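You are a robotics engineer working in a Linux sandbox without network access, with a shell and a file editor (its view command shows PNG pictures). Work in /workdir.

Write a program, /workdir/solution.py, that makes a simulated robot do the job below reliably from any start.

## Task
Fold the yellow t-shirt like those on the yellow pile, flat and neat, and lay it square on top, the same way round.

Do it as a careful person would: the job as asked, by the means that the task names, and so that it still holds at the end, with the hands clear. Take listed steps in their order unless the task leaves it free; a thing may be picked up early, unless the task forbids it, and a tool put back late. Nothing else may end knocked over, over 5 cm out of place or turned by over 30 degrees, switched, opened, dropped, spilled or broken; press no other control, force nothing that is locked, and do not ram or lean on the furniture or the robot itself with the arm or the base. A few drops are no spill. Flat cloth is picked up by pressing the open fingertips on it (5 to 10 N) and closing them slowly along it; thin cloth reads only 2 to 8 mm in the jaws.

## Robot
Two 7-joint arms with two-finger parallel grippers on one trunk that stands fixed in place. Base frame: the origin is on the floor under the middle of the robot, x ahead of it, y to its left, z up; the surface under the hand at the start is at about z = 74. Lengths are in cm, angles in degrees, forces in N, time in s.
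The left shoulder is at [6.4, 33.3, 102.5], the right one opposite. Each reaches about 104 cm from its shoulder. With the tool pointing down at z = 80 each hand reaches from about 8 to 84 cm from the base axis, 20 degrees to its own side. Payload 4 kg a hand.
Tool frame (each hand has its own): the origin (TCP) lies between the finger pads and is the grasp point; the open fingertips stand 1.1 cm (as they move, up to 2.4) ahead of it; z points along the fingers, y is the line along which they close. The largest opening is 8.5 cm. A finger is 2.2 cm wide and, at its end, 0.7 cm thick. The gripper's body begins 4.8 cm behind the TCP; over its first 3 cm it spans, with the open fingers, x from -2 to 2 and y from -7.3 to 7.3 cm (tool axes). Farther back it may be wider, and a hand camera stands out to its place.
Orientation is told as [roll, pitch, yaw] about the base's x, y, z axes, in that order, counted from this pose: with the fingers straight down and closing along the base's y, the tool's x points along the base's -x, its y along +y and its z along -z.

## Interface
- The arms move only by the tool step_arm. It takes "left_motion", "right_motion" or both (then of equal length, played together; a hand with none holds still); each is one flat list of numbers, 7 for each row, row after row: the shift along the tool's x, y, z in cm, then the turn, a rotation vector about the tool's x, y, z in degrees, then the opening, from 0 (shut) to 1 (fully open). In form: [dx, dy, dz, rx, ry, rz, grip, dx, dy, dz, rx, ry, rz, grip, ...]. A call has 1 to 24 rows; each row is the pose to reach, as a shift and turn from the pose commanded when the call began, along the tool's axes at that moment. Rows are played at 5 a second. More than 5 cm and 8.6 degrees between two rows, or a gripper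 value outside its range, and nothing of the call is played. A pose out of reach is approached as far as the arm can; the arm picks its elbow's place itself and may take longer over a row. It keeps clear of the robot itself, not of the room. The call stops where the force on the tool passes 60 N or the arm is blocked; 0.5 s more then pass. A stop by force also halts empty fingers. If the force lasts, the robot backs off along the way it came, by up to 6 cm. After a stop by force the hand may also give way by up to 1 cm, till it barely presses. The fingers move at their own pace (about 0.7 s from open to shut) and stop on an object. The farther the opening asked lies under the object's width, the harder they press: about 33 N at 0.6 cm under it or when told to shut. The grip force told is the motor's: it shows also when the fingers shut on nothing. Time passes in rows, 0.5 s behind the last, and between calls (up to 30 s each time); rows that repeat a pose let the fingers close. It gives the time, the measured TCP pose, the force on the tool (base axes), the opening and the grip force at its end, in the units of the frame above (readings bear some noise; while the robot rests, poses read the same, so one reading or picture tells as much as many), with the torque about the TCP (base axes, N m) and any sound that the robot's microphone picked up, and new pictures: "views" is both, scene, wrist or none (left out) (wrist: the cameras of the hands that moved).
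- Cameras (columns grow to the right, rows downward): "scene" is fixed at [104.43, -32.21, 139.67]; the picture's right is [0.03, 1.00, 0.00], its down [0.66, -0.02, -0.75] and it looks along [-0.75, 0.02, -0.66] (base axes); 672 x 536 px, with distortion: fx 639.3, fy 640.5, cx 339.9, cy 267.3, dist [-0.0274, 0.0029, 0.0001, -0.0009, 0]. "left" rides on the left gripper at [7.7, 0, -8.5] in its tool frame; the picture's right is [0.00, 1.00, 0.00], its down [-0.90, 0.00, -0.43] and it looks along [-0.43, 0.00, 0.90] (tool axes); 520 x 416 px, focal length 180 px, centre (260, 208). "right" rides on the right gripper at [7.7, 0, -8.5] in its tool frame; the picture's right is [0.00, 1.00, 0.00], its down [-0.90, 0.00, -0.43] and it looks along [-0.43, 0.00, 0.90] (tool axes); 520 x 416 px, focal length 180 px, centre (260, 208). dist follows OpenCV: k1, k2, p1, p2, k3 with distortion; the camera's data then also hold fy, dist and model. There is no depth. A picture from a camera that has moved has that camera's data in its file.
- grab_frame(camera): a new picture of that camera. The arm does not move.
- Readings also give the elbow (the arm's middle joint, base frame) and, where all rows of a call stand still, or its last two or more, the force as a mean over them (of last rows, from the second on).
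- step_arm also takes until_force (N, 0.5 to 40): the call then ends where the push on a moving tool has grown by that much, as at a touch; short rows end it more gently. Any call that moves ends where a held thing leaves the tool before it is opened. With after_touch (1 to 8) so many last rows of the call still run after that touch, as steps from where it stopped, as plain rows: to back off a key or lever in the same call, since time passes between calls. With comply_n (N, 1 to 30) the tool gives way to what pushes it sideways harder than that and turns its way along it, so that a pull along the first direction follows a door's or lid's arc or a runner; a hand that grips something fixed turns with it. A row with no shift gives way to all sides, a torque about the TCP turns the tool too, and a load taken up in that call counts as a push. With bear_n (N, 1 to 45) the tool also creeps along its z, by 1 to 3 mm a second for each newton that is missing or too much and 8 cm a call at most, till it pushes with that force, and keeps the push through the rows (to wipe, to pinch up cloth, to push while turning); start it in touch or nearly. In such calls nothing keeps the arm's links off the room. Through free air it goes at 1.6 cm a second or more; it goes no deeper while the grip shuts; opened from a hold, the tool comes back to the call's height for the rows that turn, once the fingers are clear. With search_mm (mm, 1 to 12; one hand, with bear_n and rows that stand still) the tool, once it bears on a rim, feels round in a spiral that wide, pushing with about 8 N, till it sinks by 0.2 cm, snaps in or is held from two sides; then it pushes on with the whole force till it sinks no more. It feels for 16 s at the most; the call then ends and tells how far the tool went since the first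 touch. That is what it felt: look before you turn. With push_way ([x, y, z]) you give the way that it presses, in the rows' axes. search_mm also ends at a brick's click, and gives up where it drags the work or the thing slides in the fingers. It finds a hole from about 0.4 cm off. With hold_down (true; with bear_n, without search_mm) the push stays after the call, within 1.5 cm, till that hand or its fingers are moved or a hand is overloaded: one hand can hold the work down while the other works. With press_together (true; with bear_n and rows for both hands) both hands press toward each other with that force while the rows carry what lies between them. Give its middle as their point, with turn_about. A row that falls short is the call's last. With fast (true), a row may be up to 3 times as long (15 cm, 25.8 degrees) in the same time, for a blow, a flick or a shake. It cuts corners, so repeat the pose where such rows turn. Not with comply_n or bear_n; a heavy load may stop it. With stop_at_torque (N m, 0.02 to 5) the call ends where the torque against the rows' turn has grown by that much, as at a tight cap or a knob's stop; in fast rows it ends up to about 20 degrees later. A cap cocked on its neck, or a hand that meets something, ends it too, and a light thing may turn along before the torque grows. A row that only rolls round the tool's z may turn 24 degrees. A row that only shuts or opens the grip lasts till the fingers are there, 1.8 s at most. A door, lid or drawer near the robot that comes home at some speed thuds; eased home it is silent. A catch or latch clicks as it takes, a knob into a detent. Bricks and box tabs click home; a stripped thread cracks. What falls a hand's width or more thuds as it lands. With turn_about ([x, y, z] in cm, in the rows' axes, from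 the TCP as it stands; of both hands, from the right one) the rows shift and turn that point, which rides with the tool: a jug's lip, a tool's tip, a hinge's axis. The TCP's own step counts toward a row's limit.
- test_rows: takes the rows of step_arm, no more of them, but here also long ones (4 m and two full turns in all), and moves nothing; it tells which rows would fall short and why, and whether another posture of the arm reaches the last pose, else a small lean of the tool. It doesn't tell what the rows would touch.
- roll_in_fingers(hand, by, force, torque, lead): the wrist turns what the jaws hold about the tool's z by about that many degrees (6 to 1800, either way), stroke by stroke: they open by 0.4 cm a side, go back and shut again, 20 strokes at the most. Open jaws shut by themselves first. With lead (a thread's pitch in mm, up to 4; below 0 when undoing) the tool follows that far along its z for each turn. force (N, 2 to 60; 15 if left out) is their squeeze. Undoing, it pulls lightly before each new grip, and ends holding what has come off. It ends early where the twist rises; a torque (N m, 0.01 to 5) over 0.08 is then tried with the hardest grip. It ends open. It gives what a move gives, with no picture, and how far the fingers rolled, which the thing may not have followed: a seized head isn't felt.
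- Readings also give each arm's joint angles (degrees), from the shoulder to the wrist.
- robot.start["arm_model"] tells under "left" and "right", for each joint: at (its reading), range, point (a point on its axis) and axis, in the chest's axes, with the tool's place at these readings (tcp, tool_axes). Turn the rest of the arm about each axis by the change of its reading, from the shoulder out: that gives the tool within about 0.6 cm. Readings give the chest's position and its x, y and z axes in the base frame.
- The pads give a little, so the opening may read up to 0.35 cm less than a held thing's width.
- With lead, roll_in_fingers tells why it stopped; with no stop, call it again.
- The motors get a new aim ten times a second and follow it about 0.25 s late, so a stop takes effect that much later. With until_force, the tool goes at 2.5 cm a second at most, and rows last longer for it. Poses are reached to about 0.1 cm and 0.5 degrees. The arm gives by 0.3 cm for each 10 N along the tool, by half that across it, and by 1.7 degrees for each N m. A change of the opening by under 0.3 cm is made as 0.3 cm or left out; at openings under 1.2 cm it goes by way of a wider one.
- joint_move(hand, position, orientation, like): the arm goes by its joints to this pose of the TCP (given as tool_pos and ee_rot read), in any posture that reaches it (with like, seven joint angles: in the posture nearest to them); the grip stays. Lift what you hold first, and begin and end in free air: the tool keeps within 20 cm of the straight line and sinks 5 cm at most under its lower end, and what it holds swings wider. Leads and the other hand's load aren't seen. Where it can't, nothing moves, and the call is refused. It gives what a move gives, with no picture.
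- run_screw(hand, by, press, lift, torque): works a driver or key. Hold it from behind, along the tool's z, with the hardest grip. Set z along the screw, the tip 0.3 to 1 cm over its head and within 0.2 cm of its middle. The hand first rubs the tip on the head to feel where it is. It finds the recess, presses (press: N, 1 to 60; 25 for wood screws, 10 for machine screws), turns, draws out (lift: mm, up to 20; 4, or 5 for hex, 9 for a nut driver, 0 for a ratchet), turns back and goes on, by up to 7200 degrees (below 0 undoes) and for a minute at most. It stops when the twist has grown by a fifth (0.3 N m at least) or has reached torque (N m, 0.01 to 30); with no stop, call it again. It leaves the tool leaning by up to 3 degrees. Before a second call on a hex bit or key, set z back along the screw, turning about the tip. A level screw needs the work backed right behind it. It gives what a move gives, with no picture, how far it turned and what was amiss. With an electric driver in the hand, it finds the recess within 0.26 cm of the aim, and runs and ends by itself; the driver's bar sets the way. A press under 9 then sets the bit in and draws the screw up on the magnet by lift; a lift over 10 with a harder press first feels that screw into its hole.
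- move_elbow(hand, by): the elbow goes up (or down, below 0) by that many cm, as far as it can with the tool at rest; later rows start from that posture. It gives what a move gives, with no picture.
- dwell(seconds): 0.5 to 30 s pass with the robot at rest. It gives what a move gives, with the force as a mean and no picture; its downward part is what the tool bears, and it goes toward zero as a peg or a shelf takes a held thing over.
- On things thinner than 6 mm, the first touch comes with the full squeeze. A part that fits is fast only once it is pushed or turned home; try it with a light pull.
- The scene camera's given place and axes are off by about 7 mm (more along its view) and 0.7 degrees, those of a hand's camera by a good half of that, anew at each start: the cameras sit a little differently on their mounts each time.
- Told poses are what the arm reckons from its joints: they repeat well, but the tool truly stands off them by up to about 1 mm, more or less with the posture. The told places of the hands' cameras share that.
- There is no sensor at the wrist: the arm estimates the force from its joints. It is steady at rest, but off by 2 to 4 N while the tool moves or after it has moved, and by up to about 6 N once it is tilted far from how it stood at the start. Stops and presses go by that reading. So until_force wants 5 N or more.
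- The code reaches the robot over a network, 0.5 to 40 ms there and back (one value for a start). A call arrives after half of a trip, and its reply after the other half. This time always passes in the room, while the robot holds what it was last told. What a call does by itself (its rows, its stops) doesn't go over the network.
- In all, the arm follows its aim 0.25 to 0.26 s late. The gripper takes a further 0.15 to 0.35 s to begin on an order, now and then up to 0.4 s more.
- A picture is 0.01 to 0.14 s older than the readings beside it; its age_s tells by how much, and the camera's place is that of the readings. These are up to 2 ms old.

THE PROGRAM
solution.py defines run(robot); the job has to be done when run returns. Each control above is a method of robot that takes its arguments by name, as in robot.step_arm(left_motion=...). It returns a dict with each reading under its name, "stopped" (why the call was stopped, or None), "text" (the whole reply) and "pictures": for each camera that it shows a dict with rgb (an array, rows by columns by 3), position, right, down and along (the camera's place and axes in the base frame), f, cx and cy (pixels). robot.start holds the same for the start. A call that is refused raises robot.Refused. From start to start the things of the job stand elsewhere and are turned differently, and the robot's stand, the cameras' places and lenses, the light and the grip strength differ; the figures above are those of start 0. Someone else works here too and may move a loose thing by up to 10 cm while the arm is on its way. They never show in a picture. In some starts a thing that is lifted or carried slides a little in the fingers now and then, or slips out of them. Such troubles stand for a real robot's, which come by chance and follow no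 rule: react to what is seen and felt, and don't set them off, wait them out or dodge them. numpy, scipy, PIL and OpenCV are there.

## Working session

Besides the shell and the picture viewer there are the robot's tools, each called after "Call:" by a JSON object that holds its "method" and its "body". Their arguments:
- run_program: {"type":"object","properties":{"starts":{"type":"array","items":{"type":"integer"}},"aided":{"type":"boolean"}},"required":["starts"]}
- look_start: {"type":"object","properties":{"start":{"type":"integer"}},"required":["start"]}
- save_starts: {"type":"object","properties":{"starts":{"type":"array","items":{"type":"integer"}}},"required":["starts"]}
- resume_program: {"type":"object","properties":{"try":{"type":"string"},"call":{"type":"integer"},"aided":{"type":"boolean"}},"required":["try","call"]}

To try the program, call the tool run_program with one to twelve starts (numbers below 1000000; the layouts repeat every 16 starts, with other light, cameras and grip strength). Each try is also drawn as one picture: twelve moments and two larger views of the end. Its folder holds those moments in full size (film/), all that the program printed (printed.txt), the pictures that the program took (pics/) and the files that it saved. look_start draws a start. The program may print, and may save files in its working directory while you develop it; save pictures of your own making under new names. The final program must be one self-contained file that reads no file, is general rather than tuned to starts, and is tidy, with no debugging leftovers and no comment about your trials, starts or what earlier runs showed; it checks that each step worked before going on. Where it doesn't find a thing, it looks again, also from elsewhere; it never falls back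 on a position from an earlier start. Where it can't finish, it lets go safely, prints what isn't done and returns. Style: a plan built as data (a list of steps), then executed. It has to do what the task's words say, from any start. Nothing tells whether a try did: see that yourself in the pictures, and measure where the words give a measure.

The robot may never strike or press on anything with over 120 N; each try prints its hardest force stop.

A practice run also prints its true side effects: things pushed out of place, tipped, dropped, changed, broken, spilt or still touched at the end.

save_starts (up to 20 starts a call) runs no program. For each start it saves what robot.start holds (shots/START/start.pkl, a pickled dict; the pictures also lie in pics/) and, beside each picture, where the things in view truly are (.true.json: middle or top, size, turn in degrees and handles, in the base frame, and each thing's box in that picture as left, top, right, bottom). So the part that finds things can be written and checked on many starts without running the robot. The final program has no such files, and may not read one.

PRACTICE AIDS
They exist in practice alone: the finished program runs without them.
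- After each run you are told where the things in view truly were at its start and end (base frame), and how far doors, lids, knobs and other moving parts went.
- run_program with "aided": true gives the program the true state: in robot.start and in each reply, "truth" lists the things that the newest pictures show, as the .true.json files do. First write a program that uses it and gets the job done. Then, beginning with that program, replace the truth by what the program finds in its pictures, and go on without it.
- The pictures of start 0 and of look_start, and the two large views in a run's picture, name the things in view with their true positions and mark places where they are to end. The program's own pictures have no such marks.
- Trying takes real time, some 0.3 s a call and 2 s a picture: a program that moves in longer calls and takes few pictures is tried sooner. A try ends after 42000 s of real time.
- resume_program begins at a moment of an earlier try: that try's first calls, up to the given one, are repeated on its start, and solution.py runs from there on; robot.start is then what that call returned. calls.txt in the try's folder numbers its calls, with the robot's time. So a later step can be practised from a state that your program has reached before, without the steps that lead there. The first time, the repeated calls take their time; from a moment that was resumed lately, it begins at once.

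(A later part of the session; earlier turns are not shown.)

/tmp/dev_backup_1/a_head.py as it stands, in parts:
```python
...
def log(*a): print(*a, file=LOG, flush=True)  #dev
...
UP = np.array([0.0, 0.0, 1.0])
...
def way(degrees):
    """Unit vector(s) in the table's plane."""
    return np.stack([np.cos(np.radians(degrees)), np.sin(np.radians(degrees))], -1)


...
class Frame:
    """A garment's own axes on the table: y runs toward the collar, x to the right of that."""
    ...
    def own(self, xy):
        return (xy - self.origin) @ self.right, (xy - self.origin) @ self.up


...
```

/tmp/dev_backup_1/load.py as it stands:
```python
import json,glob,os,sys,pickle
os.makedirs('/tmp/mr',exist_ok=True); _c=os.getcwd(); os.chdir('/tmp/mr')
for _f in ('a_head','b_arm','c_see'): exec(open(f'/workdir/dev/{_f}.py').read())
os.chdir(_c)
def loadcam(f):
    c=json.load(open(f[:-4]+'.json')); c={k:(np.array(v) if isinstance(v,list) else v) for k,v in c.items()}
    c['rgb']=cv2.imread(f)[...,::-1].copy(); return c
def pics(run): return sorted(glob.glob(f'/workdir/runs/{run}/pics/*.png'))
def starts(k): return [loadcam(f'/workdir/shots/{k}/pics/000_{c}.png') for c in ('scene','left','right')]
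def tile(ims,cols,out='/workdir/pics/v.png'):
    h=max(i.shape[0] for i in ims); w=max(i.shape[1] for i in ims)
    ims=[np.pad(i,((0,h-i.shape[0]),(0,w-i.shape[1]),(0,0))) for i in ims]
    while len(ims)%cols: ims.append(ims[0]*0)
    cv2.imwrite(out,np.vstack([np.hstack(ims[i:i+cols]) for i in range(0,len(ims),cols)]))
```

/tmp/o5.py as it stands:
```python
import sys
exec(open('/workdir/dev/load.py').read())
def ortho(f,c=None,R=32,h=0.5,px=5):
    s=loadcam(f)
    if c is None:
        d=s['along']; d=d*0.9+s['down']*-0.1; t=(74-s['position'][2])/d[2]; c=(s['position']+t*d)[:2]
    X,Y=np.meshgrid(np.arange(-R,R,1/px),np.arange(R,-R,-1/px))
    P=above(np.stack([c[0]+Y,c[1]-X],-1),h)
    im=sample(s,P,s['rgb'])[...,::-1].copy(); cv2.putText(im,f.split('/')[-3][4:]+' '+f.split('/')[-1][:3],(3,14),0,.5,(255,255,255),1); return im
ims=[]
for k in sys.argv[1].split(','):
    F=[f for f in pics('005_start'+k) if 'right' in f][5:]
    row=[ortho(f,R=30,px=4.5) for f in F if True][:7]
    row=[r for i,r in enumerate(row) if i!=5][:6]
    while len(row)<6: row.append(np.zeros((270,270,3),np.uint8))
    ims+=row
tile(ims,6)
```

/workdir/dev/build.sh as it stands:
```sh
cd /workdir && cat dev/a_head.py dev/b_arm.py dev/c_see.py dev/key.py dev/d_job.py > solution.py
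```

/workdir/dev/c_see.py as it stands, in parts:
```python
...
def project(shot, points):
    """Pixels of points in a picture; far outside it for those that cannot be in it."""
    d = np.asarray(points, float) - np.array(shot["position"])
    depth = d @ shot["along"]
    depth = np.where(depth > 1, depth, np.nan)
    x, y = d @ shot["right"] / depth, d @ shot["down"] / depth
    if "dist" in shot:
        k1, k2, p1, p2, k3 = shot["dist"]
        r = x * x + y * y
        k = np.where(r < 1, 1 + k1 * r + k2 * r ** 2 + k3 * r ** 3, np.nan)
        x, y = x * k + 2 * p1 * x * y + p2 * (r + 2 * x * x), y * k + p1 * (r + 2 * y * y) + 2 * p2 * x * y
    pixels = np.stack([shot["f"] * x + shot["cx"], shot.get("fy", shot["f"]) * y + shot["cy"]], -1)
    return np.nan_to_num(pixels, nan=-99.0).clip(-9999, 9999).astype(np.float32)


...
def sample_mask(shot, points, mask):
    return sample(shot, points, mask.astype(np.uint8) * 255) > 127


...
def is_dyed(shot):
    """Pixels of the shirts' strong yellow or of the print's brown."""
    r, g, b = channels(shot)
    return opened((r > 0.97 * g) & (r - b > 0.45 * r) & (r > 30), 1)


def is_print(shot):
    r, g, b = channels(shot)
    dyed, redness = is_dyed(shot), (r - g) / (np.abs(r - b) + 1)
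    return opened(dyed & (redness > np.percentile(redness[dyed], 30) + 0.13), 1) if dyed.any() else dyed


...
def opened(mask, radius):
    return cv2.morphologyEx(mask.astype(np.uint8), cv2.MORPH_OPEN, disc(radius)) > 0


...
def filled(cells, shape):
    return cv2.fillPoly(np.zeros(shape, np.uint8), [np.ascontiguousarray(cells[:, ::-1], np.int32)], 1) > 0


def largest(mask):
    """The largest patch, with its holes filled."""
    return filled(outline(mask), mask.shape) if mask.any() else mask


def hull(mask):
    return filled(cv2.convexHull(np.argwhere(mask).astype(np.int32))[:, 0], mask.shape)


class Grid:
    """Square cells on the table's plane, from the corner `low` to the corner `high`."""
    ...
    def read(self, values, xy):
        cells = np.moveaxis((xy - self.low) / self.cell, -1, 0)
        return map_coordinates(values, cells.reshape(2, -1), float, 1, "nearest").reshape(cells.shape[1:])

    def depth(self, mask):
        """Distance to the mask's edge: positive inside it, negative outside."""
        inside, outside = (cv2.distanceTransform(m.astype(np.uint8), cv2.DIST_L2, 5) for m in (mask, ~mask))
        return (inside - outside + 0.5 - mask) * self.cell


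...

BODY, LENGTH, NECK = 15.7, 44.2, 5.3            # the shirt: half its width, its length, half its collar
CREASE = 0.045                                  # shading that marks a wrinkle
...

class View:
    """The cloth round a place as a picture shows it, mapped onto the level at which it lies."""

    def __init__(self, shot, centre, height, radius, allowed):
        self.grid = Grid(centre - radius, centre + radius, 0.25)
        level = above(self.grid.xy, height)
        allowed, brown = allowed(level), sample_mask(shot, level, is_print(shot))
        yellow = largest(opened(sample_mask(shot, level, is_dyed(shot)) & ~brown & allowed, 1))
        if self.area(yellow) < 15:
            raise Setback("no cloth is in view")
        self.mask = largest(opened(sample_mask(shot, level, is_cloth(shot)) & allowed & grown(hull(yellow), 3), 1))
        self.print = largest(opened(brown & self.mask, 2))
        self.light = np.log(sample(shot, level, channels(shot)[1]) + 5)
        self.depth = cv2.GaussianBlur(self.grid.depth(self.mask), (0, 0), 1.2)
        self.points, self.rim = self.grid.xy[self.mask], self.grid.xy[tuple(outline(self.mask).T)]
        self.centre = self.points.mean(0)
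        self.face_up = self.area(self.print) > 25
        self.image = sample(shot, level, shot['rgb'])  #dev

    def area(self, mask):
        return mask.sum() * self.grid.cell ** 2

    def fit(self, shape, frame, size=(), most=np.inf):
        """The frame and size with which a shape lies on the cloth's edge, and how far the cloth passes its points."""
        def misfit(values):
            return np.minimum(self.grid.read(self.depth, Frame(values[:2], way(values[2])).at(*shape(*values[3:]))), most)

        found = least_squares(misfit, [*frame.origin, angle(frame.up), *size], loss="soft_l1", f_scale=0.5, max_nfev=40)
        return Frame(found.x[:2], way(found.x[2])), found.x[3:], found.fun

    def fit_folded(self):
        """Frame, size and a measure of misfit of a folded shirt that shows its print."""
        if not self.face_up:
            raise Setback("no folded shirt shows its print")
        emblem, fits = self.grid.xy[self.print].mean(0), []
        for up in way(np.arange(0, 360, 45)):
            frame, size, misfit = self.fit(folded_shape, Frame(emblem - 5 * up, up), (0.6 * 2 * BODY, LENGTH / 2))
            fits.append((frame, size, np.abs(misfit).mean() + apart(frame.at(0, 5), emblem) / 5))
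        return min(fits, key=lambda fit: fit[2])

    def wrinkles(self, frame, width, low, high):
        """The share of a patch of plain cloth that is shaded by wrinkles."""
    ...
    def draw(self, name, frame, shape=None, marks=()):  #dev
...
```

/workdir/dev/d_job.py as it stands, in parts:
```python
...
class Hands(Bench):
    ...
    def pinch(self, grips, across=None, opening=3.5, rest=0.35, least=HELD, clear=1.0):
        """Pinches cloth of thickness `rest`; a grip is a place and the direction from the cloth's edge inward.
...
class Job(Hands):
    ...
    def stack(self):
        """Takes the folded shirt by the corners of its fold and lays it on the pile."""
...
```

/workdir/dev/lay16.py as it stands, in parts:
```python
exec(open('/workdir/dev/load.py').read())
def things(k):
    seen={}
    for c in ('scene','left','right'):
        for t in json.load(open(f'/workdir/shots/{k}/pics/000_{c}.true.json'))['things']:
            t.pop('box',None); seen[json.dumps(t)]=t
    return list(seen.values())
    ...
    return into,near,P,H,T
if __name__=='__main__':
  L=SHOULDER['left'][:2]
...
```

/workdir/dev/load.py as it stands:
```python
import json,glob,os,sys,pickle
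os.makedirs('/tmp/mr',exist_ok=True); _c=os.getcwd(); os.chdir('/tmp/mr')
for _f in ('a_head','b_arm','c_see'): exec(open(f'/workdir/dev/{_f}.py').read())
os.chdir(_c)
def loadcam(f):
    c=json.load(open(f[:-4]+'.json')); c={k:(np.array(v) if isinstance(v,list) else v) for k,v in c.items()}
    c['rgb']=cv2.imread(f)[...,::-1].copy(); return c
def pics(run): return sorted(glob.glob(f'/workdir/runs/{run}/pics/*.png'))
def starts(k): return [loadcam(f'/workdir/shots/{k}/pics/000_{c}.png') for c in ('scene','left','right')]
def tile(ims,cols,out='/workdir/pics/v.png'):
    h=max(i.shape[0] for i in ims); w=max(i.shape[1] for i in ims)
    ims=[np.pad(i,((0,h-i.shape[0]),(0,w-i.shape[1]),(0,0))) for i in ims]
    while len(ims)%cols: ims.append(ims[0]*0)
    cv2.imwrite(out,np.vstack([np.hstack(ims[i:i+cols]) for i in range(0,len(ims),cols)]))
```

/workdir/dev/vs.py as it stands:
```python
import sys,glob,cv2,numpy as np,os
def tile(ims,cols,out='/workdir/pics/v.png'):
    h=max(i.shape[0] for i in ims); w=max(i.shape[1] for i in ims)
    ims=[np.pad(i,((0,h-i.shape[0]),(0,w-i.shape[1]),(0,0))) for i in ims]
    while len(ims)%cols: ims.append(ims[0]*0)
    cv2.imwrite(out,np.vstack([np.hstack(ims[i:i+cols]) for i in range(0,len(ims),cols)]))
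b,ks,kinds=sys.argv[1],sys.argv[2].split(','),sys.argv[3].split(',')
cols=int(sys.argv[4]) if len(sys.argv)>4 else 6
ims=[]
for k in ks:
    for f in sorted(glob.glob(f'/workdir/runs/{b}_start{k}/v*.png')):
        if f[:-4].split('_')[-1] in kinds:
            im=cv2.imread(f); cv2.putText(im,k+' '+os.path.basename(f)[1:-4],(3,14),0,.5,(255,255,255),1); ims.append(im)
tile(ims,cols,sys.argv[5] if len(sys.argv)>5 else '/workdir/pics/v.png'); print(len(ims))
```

View /workdir/pics/v.png

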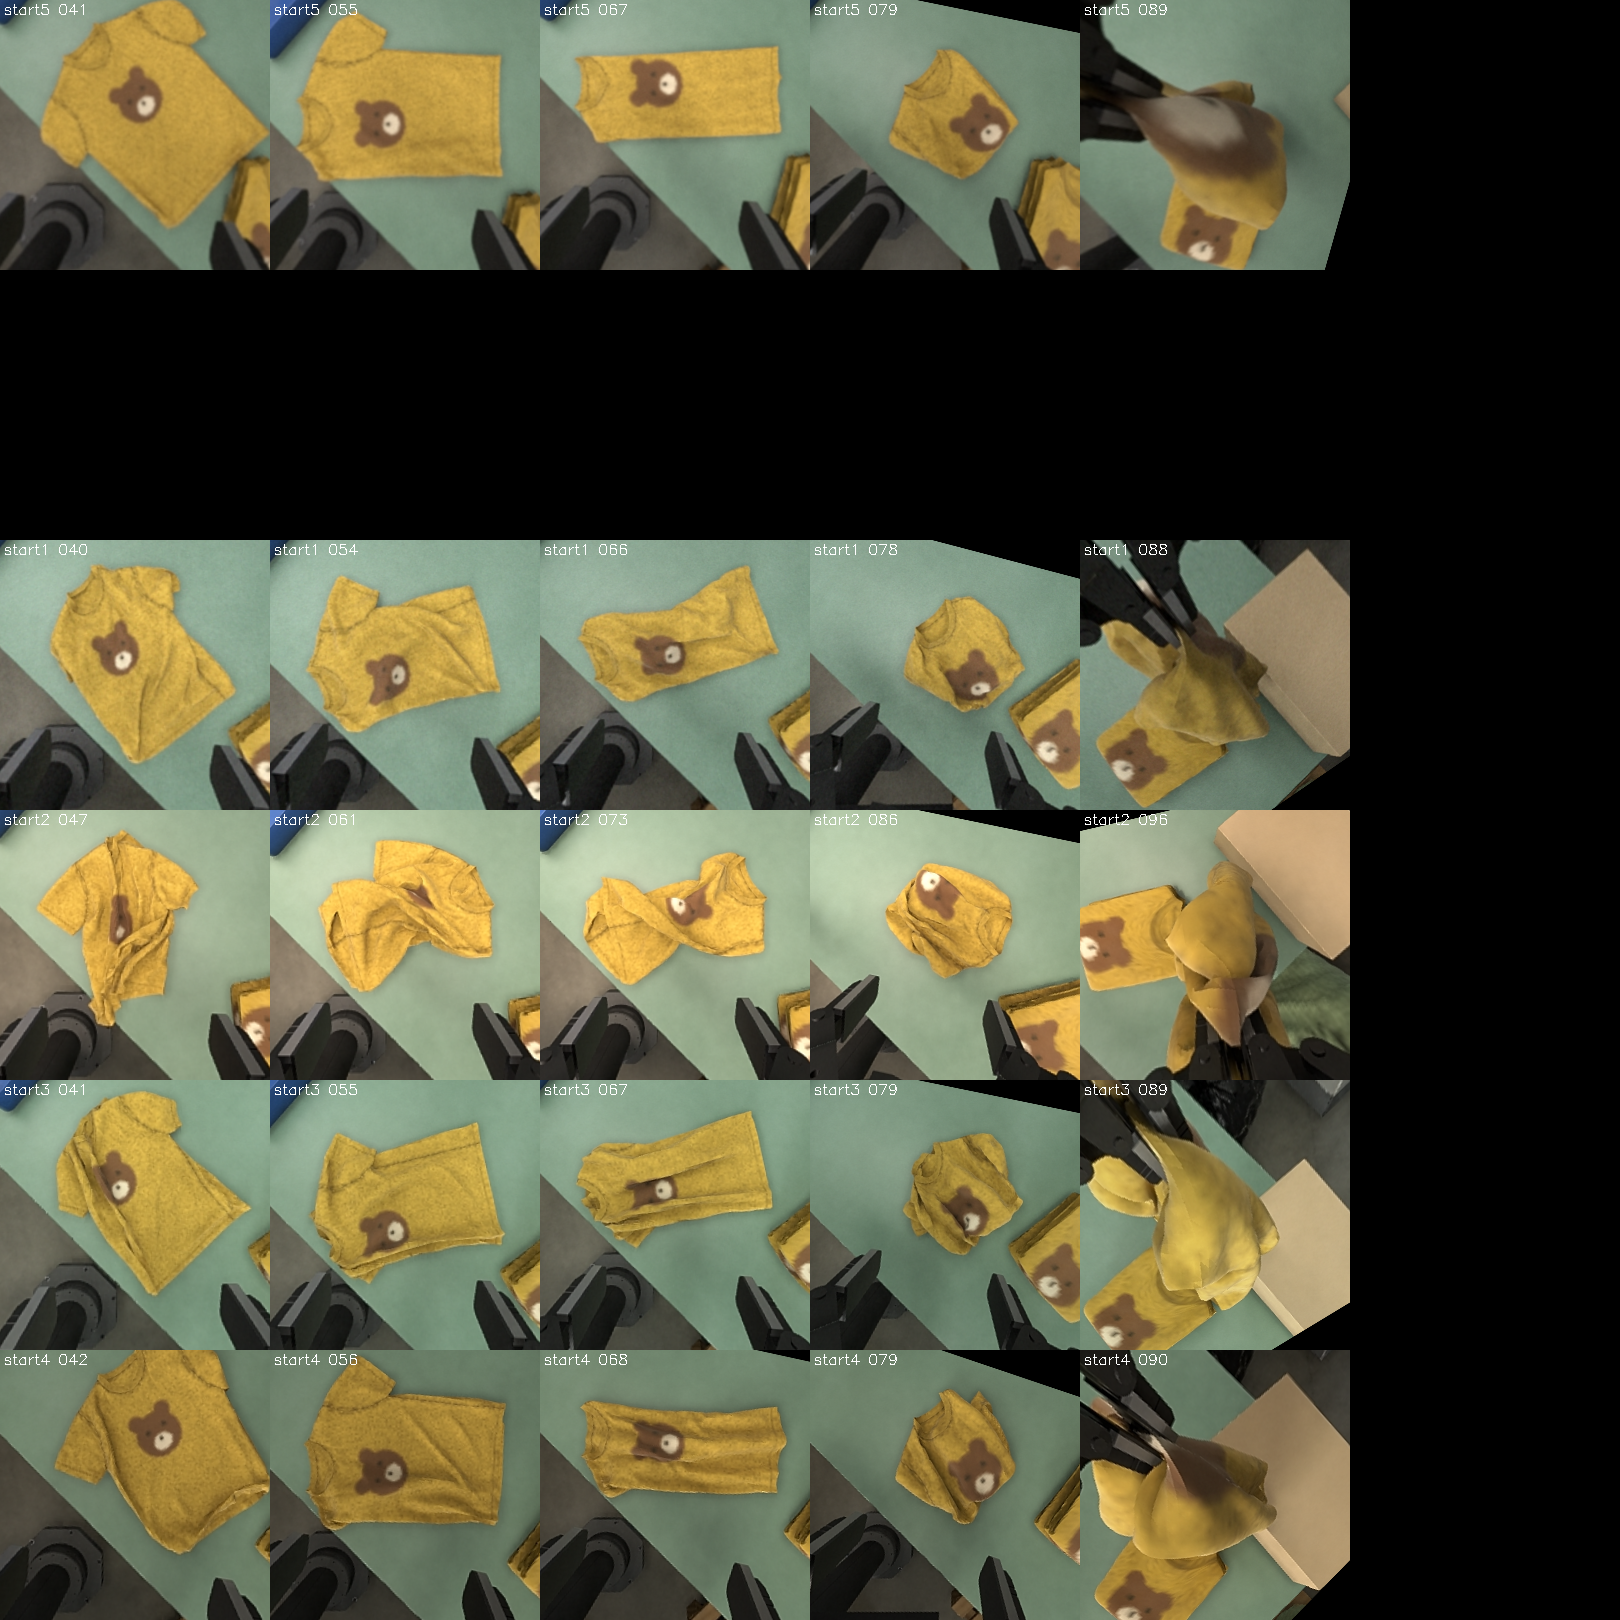

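```bash
cd /workdir; python3 - <<'EOF'
import re,glob,numpy as np
for f in sorted(glob.glob('runs/005_start*/log.txt')):
    L=open(f).read().split('\n'); out=[]
    for i,l in enumerate(L):
        m=re.match(r'\[\d+\] (first side|second side|half) ',l)
        if m:
            P=[];
            for j in (1,2):
                x=re.match(r'\s+[lr]: \[(.*?)\] head (\S+) lean (\S+) F\[.*?\] w(\S+)',L[i+j]); P.append((np.array(eval(x[1])),float(x[2]),float(x[3]),float(x[4])))
            e=P[1][0]-P[0][0]; a=np.degrees(np.arctan2(e[1],e[0]))
            W=[re.search(r' w(\S+) ',x)[1] for x in [y for y in L[i+3:i+9] if re.match(r'\s+[lr]: ',y)][:2]]
            out.append(f"{m[1][:3]} span {np.linalg.norm(e[:2]):.0f} "+' '.join(f"{'LR'[k]}(al{abs(np.sin(np.radians(p[1]-a))):.1f} ln{p[2]:.0f} w{p[3]}>{W[k] if k<len(W) else ''})" for k,p in enumerate(P)))
    print(f.split('/')[1][9:],L[0][8:30],'|',' | '.join(out))
EOF
```

```text
0 w 3.0 second 12 11 gri | 
1 w 4.0 second 15 13 gri | fir span 33 L(al0.5 ln36 w0.4>0.37) R(al0.0 ln0 w0.31>0.31) | sec span 35 L(al0.0 ln20 w0.37>0.25) R(al0.0 ln4 w0.56>0.53) | hal span 11 L(al0.7 ln41 w0.31>0.28) R(al0.0 ln2 w0.53>0.47)
10  w 3.0 second 15 13 gr | fir span 33 L(al0.0 ln1 w0.23>0.23) R(al0.0 ln1 w0.27>0.23) | sec span 33 L(al0.0 ln10 w0.27>0.27) R(al0.5 ln30 w0.2>0.2) | hal span 9 L(al0.8 ln40 w0.23>0.23) R(al0.0 ln22 w0.59>0.2)
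13  w 4.0 second 15 13 gr | fir span 17 L(al0.8 ln45 w0.64>0.48) R(al0.1 ln40 w0.24>0.24) | sec span 32 L(al0.0 ln22 w0.29>0.29) R(al0.0 ln10 w0.45>0.45) | hal span 11 L(al0.6 ln40 w0.32>0.29) R(al0.0 ln2 w0.48>0.48)
15  w 4.0 second 12 11 gr | 
2 w 3.0 second 18 15 gri | fir span 27 L(al0.7 ln40 w0.19>0.15) R(al0.1 ln10 w0.27>0.23) | sec span 27 L(al0.0 ln40 w0.19>0.19) R(al0.1 ln16 w0.27>0.27) | hal span 10 L(al0.4 ln50 w0.19>0.19) R(al0.0 ln2 w0.27>0.27)
3 w 4.0 second 12 11 gri | fir span 34 L(al0.5 ln38 w0.44>0.35) R(al0.0 ln0 w0.4>0.35) | sec span 35 L(al0.0 ln20 w0.44>0.4) R(al0.0 ln8 w0.33>0.33) | hal span 13 L(al0.7 ln40 w0.4>0.35) R(al0.0 ln0 w0.77>0.35)
4 w 3.0 second 15 13 gri | fir span 36 L(al0.9 ln45 w0.5>0.29) R(al0.0 ln0 w0.47>0.36) | sec span 40 L(al0.2 ln40 w0.22>0.22) R(al0.0 ln0 w0.4>0.4) | hal span 13 L(al0.6 ln43 w0.43>0.4) R(al0.0 ln2 w0.29>0.29)
5 w 4.0 second 18 15 gri | fir span 36 L(al0.7 ln37 w0.38>0.38) R(al0.0 ln0 w0.45>0.38) | sec span 41 L(al0.2 ln34 w0.19>0.19) R(al0.1 ln10 w0.38>0.35) | hal span 14 L(al0.5 ln41 w0.61>0.35) R(al0.1 ln0 w0.58>0.51)
6 w 3.0 second 12 11 gri | 
8 w 3.0 second 18 15 gri | fir span 37 L(al0.0 ln0 w0.37>0.32) R(al0.1 ln10 w0.39>0.37) | sec span 37 L(al0.4 ln44 w0.28>0.28) R(al0.0 ln20 w0.28>0.28) | hal span 12 L(al0.0 ln12 w0.44>0.44) R(al0.9 ln53 w0.69>0.44)
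9 w 4.0 second 12 11 gri | 
```

```bash
cd /workdir; cat > /tmp/o6.py <<'EOF'
exec(open('/tmp/o5.py').read().split('ims=[]')[0])
R='/workdir/runs/005_start'
ims=[ortho(R+'5/pics/067_right.png',np.array([66,-39.]),26,0.6,9),ortho(R+'5/pics/079_right.png',np.array([62,-45.]),18,1.2,13),ortho(R+'5/pics/080_left.png',np.array([62,-45.]),18,1.2,13)]
tile(ims,3)
EOF
python3 /tmp/o6.py
```

```text
(no output)
```

View /workdir/pics/v.png

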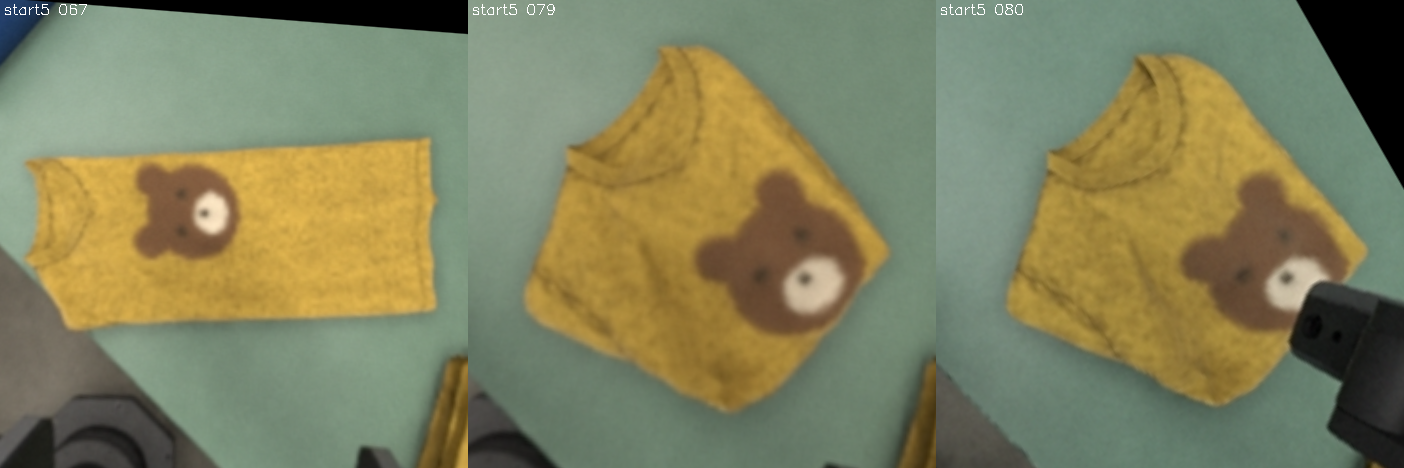

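```bash
cd /workdir; python3 - <<'EOF'
import re,glob,numpy as np
for f in sorted(glob.glob('runs/006_start*/log.txt')):
    L=open(f).read().split('\n'); out=[]; st=''
    for i,l in enumerate(L):
        if l.startswith('== '): st=l[3:].split(' t=')[0]; 
        if st in('fold the shirt in half','lay the shirt on the pile','spread the shirt face down'):
            m=re.match(r'\s+pinch(\(bear\))? (\w)\w+ at .* width (\S+)',l)
            if m: out.append(f"{st[:4]}:{'b' if m[1] else ''}{m[2].upper()}{m[3]}")
            if re.match(r'\[\d+\] (laid|folded)',l): out.append('>'+'/'.join(re.search(r' w(\S+) ',x)[1] for x in L[i+1:i+3])+' |')
    print(f.split('/')[1][9:],' '.join(out).replace('spre:',''))
EOF
python3 dev/vs.py 006 3,5,8,10,14 package,stacked 5
```

```text
1 >0.28/0.37 | >0.28/0.28 | >0.19/0.28 | L0.31 R0.4 >0.28/0.37 | L0.4 R0.25 >0.37/0.25 | fold:L0.0 fold:R0.53 fold:L0.0 fold:L0.0
10 >0.47/0.27 | bL0.16 bR0.43 >0.16/0.31 | bL0.16 bR0.2 >0.16/0.2 | fold:bL0.2 fold:bR0.55 fold:bL0.35 >0.35/0.47 | lay :bL0.74 lay :bR0.9 >0.62/0.66 |
11 >0.28/0.48 | L0.41 R0.36 >0.36/0.28 |
12 >0.2/0.35 | bL0.77 bR0.48 >0.24/0.24 | >0.2/0.2 |
13 >0.16/0.19 | >0.19/0.45 |
14 >0.25/0.25 | bL0.36 bR0.39 >0.36/0.36 | bL0.36 bR0.36 >0.31/0.36 | fold:bL0.36 fold:bR0.39 >0.36/0.39 | lay :bL0.81 lay :bR0.59 >0.76/0.53 |
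2 >0.27/0.3 | bL0.23 bR0.15 >0.27/0.23 | bL0.23 bR0.27 >0.19/0.23 |
3 >0.24/0.44 | L0.0 R0.44 L0.15 >0.15/0.4 | L0.4 R0.29 >0.4/0.29 | fold:L0.24 fold:R0.35 fold:L0.35 >0.33/0.35 | lay :L0.64 lay :R0.68 >0.59/0.64 |
4 
5 >0.26/0.26 | L0.48 R0.45 >0.29/0.35 | L0.32 R0.29 >0.32/0.29 | fold:L0.29 fold:R0.38 >0.29/0.35 | lay :L0.61 lay :R0.77 >0.58/0.67 |
7 >0.23/0.27 | bL0.34 bR0.3 >0.34/0.27 | >0.27/0.23 | bL0.0 bR0.27 bL0.0 bL0.0 >0.27/0.3 | bL0.0 bR0.3 bL0.0 bL0.0
8 >0.39/0.37 | L0.28 R0.39 >0.23/0.21 | L0.21 R0.37 >0.21/0.32 | fold:L0.69 fold:R0.32 >0.69/0.32 | lay :L0.71 lay :R0.69 >0.48/0.6 |
10
```

View /workdir/pics/v.png

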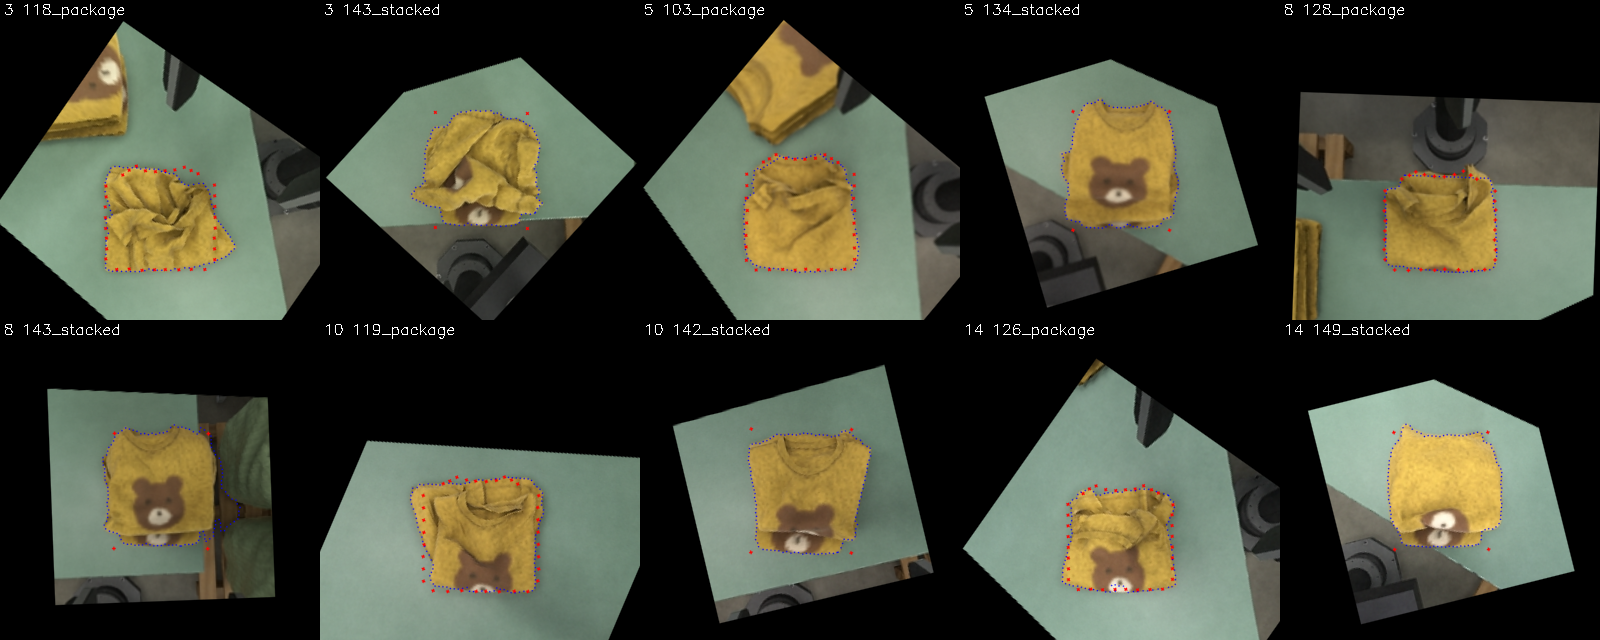

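```bash
cd /workdir
python3 - <<'EOF'
s=open('dev/c_see.py').read()
a=s.index('BODY, LENGTH, NECK =')
b=s.index('class View:')
s=s[:a]+'''BODY, LENGTH, NECK = 16.0, 44.2, 5.3            # the shirt: half its width, its length, half its collar
PRINT, EARS = 26.3, 32.0                        # from the hem to the print's middle and to its top
CREASE = 0.045                                  # shading that marks a wrinkle
PATTERN = Grid((-40, -18), (40, 62), 0.5)
HALF_SHIRT = np.array([(BODY, 0), (BODY, 27), (20.5, 26), (24.5, 33.5), (13, 40), (NECK, LENGTH), (2.5, LENGTH - 1.2)])
SILHOUETTE = PATTERN.depth(filled((np.r_[HALF_SHIRT, HALF_SHIRT[::-1] * (-1, 1)] - PATTERN.low) / PATTERN.cell, PATTERN.xy.shape[:2]))


def both_sides(*strokes):
    """Points along strokes (start, end, count) and along their mirror images, as x and y."""
    half = np.concatenate([np.linspace(*stroke) for stroke in strokes])
    return np.concatenate([half, half * (-1, 1)]).T


def flat_shape():
    """The outline of the spread shirt, without its sleeves."""
    return both_sides(((1, 0), (13, 0), 3), ((BODY, 3), (BODY, 13), 3), ((BODY, 17), (BODY, 23), 4),
                      ((13, 40), (NECK, LENGTH - 0.4), 4), ((3, LENGTH - 1.2), (1, LENGTH - 1.4), 2))


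def folded_shape(width, length):
    """The outline of the shirt with its sides folded in, from the collar down to this length."""
    return both_sides(((1, 0), (width / 2 - 2, 0), 4), ((width / 2, 2), (width / 2, length - 4), 8),
                      ((7.5, length - 1.7), (NECK - 0.5, length - 0.2), 3), ((3, length - 0.9), (1, length - 1.1), 2))


'''+s[b:]
s=s.replace('''    def fit_folded(self):''','''    def fit_spread(self, expected):
        """Frame and misfits of a shirt that lies more or less open, turned any way; its collar is expected that way."""
        window, best = Grid((-34, -34), (35, 35), 1).xy, (-np.inf,)
        for up in way(np.arange(0, 360, 7.5)):
            x, y = Frame(-up * LENGTH / 2, up).own(window)
            weights = (np.clip(PATTERN.read(SILHOUETTE, np.stack([x, y], -1)), -4, 2) / 2,
                       3 * np.clip(7 - np.hypot(x, y - PRINT), 0, 4) / 4, 12 * np.clip(4 - np.hypot(x, y - PRINT + 3), 0, 3) / 3)
            score = sum(cv2.filter2D(mask[::4, ::4].astype(np.float32), -1, weight, borderType=cv2.BORDER_CONSTANT)
                        for mask, weight in zip((self.mask, self.print, self.print & ~self.brown), weights)) + 15 * up @ expected
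            middle = self.grid.xy[::4, ::4].reshape(-1, 2)[score.argmax()]
            best = max(best, (score.max(), Frame(middle - up * LENGTH / 2, up)), key=lambda b: b[0])
        frame, _, misfit = self.fit(flat_shape, best[1], most=3)
        return frame, misfit

    def fit_folded(self):''')
s=s.replace("allowed, brown = allowed(level), sample_mask(shot, level, is_print(shot))","allowed, self.brown = allowed(level), sample_mask(shot, level, is_print(shot))")
s=s.replace("is_dyed(shot)) & ~brown & allowed","is_dyed(shot)) & ~self.brown & allowed")
s=s.replace("self.print = largest(opened(brown & self.mask, 2))","self.print = largest(opened(self.brown & self.mask, 2))\n        self.print = hull(self.print) if self.print.any() else self.print")
open('dev/c_see.py','w').write(s)
EOF
cat > /tmp/flats.py <<'EOF'
exec(open('/workdir/dev/load.py').read())
import re
def cases():
    out=[]
    for d in sorted(glob.glob('/workdir/runs/00[56]_start*')):
        k=int(d.split('start')[1]); L=open(d+'/log.txt').read().split('\n')
        T=[t for c in('scene','left','right') for t in json.load(open(f'/workdir/shots/{k}/pics/000_{c}.true.json'))['things'] if t['name'].startswith('folded')]
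        pile=Frame(np.array(T[0]['centre'][:2]),way(T[0]['yaw']+90))
        if '006' in d:
            for l in L:
                m=re.match(r'\[\d+\] t=\S+ pile (\[.*?\]) (\S+)',l)
                if m: pile=Frame(np.array(eval(m[1])),way(float(m[2])))
                m=re.match(r'\[(\d+)\] t=\S+ FLAT',l)
                if m: out.append((f'6/{k}/{m[1]}',d+f'/pics/{int(m[1]):03d}_right.png',pile))
        else:
            F=[f for f in pics(d.split('/')[-1]) if 'right' in f][5:6]
            if F: out.append((f'5/{k}',F[0],pile))
    return out
def view_of(f,pile,h=0.4):
    s=loadcam(f); d=s['along']*0.9-0.1*s['down']; c=(s['position']+(74-s['position'][2])/d[2]*d)[:2]; eye=s['position']
    def allowed(level):
        S=np.array([eye+(level-eye)*(74+z-eye[2])/(level[...,2:]-eye[2]) for z in np.linspace(0,6.2,4)])[...,:2]
        x,y=pile.own(S); return (np.maximum(np.abs(x)-10.2,np.abs(y-.6)-12.4)>.5).all(0)
    return View(s,c,h,42,allowed)
if __name__=='__main__':
    ims=[]
    for name,f,pile in cases():
        v=view_of(f,pile); fr,mis=v.fit_spread(np.zeros(2)); X,Y=flat_shape(); top=Y>15
        px,py=fr.own(v.grid.xy[v.print]) if v.print.any() else (np.zeros(1),np.zeros(1))
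        print(name,f'top {np.abs(mis[top]).mean():.2f} {np.abs(mis[top]).max():.1f} low {np.abs(mis[~top]).mean():.2f} wr {v.wrinkles(fr,32,20,39):.2f} area {v.area(v.mask):.0f} print {v.area(v.print):.0f} at {px.mean():.1f} {py.mean():.1f} top {py.max():.1f} bot {py.min():.1f}')
        v.draw('/tmp/t',fr,flat_shape()); im=cv2.resize(cv2.imread('/tmp/t.png'),None,fx=.62,fy=.62,interpolation=cv2.INTER_AREA); cv2.putText(im,name,(3,12),0,.42,(255,255,255),1); ims.append(im)
    tile(ims,8)
EOF
time python3 /tmp/flats.py
```

```text
5/1 top 1.39 4.1 low 2.31 wr 0.14 area 1107 print 75 at -4.3 26.3 top 31.3 bot 21.3
5/10 top 0.53 1.8 low 0.82 wr 0.16 area 1357 print 96 at -1.1 25.8 top 31.0 bot 20.1
5/13 top 1.33 3.6 low 4.37 wr 0.37 area 945 print 81 at 8.5 29.6 top 34.7 bot 24.5
5/2 top 1.00 2.9 low 6.61 wr 0.37 area 853 print 42 at 0.4 24.6 top 29.1 bot 19.8
5/3 top 1.57 4.3 low 2.23 wr 0.25 area 1100 print 65 at -4.0 28.6 top 33.0 bot 23.7
5/4 top 0.26 0.6 low 0.68 wr 0.29 area 1398 print 93 at -1.2 26.2 top 31.0 bot 21.1
5/5 top 0.28 0.6 low 0.43 wr 0.07 area 1479 print 90 at 0.1 26.4 top 31.3 bot 21.0
5/8 top 0.27 0.8 low 0.42 wr 0.12 area 1359 print 87 at -0.1 26.3 top 31.0 bot 21.3Traceback (most recent call last):
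  File "/tmp/flats.py", line 28, in <module>
    v=view_of(f,pile); fr,mis=v.fit_spread(np.zeros(2)); X,Y=flat_shape(); top=Y>15
  File "/tmp/flats.py", line 20, in view_of
    s=loadcam(f); d=s['along']*0.9-0.1*s['down']; c=(s['position']+(74-s['position'][2])/d[2]*d)[:2]; eye=s['position']
  File "<string>", line 6, in loadcam
FileNotFoundError: [Errno 2] No such file or directory: '/workdir/runs/006_start1/pics/041_right.json'

real	0m3.088s
user	0m2.863s
sys	0m0.242s
```

View /workdir/pics/v.png

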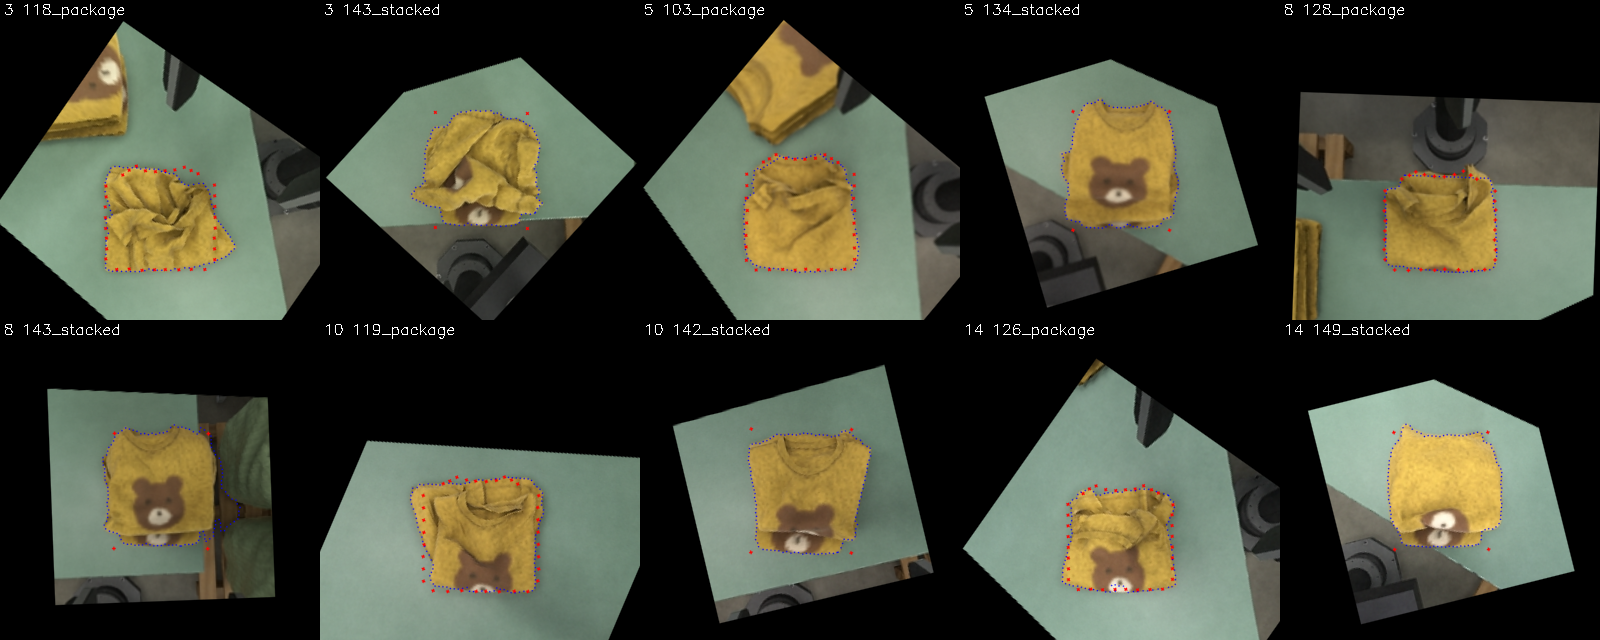

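```bash
cd /workdir; ls runs/006_start1/pics/*.png | xargs -n1 basename | tr '\n' ' '; grep FLAT runs/006_start1/log.txt | cut -c1-30
python3 - <<'EOF'
s=open('/tmp/flats.py').read()
s=s.replace("d+f'/pics/{int(m[1]):03d}_right.png'","min(glob.glob(d+'/pics/*_right.png'),key=lambda f:abs(int(f[-13:-10])-int(m[1])-.4))")
open('/tmp/flats.py','w').write(s)
EOF
head -3 runs/006_start1/calls.txt; sed -n 38,46p runs/006_start1/calls.txt | cut -c1-100
```

```text
000_left.png 000_right.png 000_scene.png 002_left.png 003_right.png 011_right.png 013_right.png 019_scene.png 024_left.png 031_scene.png 038_right.png 045_scene.png 054_right.png 059_right.png 066_scene.png 071_left.png 077_scene.png 083_right.png 089_scene.png 095_right.png 100_right.png 106_scene.png 110_left.png 116_scene.png 122_right.png 127_scene.png 133_right.png 143_right.png 154_right.png 155_scene.png 161_right.png 165_right.png 173_right.png 174_scene.png 180_right.png 183_right.png 192_right.png 201_right.png 202_scene.png 219_right.png [41] t=104.1 FLAT 0 flaw 3.30 
[74] t=182.0 FLAT 0 flaw 2.52 
[107] t=254.5 FLAT 0 flaw 2.05
[116] t=282.5 FLAT 1 flaw 1.24
[125] t=310.9 FLAT 2 flaw 0.61
1 4.0 s step_arm
2 4.0 s grab_frame
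3 4.0 s grab_frame
38 84.7 s step_arm
39 87.8 s step_arm
40 104.1 s joint_move
41 104.1 s grab_frame
42 107.4 s step_arm
43 110.3 s step_arm
44 112.5 s step_arm
45 112.5 s grab_frame
46 115.0 s step_arm
```

```bash
cd /workdir; python3 - <<'EOF'
s=open('/tmp/flats.py').read()
s=s.replace("min(glob.glob(d+'/pics/*_right.png'),key=lambda f:abs(int(f[-13:-10])-int(m[1])-.4))","picture_of(d,int(m[1]))")
open('/tmp/flats.py','w').write(s)
open('dev/load.py','a').write('''def picture_of(d,call):
    G=[int(l.split()[0]) for l in open(d+'/calls.txt') if 'grab_frame' in l]
    return sorted(glob.glob(d+'/pics/*.png'))[3+G.index(call)]
''')
EOF
time python3 /tmp/flats.py | tail -n +9
```

```text
6/1/41 top 1.50 4.6 low 5.54 wr 0.27 area 882 print 0 at 0.0 0.0 top 0.0 bot 0.0
6/1/74 top 0.42 0.9 low 2.17 wr 0.10 area 1288 print 84 at 0.3 26.5 top 30.9 bot 21.9
6/1/107 top 0.95 1.7 low 3.24 wr 0.21 area 1103 print 0 at 0.0 0.0 top 0.0 bot 0.0
6/1/116 top 1.09 2.5 low 1.56 wr 0.21 area 1147 print 0 at 0.0 0.0 top 0.0 bot 0.0
6/1/125 top 0.35 0.8 low 0.85 wr 0.07 area 1297 print 0 at 0.0 0.0 top 0.0 bot 0.0
6/10/39 top 0.43 1.3 low 0.30 wr 0.07 area 1417 print 0 at 0.0 0.0 top 0.0 bot 0.0
6/10/49 top 0.80 2.6 low 0.45 wr 0.23 area 1329 print 0 at 0.0 0.0 top 0.0 bot 0.0
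6/10/59 top 0.59 1.3 low 1.05 wr 0.05 area 1580 print 0 at 0.0 0.0 top 0.0 bot 0.0
6/11/75 top 2.61 7.3 low 0.58 wr 0.47 area 1100 print 24 at 1.2 26.3 top 29.9 bot 22.4
6/11/84 top 1.47 3.3 low 3.07 wr 0.32 area 1036 print 35 at -0.9 27.1 top 30.8 bot 22.7
6/12/68 top 1.44 5.0 low 4.14 wr 0.46 area 933 print 0 at 0.0 0.0 top 0.0 bot 0.0
6/12/77 top 3.51 9.7 low 5.26 wr 0.58 area 685 print 0 at 0.0 0.0 top 0.0 bot 0.0
6/12/110 top 0.99 2.3 low 4.67 wr 0.42 area 1038 print 55 at -3.7 31.6 top 35.0 bot 28.3
6/13/70 top 2.47 5.7 low 4.95 wr 0.19 area 831 print 0 at 0.0 0.0 top 0.0 bot 0.0
6/13/105 top 3.15 8.5 low 3.99 wr 0.50 area 800 print 0 at 0.0 0.0 top 0.0 bot 0.0
6/14/59 top 1.48 4.5 low 4.26 wr 0.27 area 1080 print 0 at 0.0 0.0 top 0.0 bot 0.0
6/14/69 top 0.41 0.8 low 0.45 wr 0.07 area 1372 print 0 at 0.0 0.0 top 0.0 bot 0.0
6/14/79 top 0.36 0.9 low 0.30 wr 0.05 area 1479 print 0 at 0.0 0.0 top 0.0 bot 0.0
6/2/38 top 1.57 2.9 low 3.08 wr 0.17 area 1018 print 0 at 0.0 0.0 top 0.0 bot 0.0
6/2/72 top 1.53 3.6 low 4.66 wr 0.14 area 938 print 0 at 0.0 0.0 top 0.0 bot 0.0
6/2/80 top 2.28 5.7 low 4.27 wr 0.11 area 912 print 0 at 0.0 0.0 top 0.0 bot 0.0
6/3/42 top 1.95 4.0 low 4.94 wr 0.12 area 931 print 0 at 0.0 0.0 top 0.0 bot 0.0
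6/3/57 top 1.95 4.8 low 2.46 wr 0.16 area 966 print 0 at 0.0 0.0 top 0.0 bot 0.0
6/3/68 top 1.01 2.0 low 2.06 wr 0.10 area 1124 print 0 at 0.0 0.0 top 0.0 bot 0.0
6/5/40 top 0.54 1.5 low 1.14 wr 0.09 area 1320 print 0 at 0.0 0.0 top 0.0 bot 0.0
6/5/49 top 0.75 1.8 low 0.50 wr 0.17 area 1323 print 0 at 0.0 0.0 top 0.0 bot 0.0
6/5/58 top 0.22 0.7 low 0.40 wr 0.04 area 1441 print 0 at 0.0 0.0 top 0.0 bot 0.0
6/7/37 top 1.28 2.3 low 4.25 wr 0.22 area 998 print 0 at 0.0 0.0 top 0.0 bot 0.0
6/7/45 top 1.85 3.8 low 4.11 wr 0.20 area 917 print 0 at 0.0 0.0 top 0.0 bot 0.0
6/7/75 top 1.25 4.1 low 3.03 wr 0.27 area 1152 print 0 at 0.0 0.0 top 0.0 bot 0.0
6/7/114 top 1.28 3.6 low 3.18 wr 0.25 area 1107 print 0 at 0.0 0.0 top 0.0 bot 0.0
6/8/60 top 0.86 2.3 low 2.18 wr 0.12 area 1197 print 0 at 0.0 0.0 top 0.0 bot 0.0
6/8/71 top 1.05 2.7 low 1.34 wr 0.11 area 1170 print 0 at 0.0 0.0 top 0.0 bot 0.0
6/8/82 top 0.28 0.8 low 0.48 wr 0.13 area 1374 print 0 at 0.0 0.0 top 0.0 bot 0.0
real	0m12.791s
user	0m12.402s
sys	0m0.586s
```

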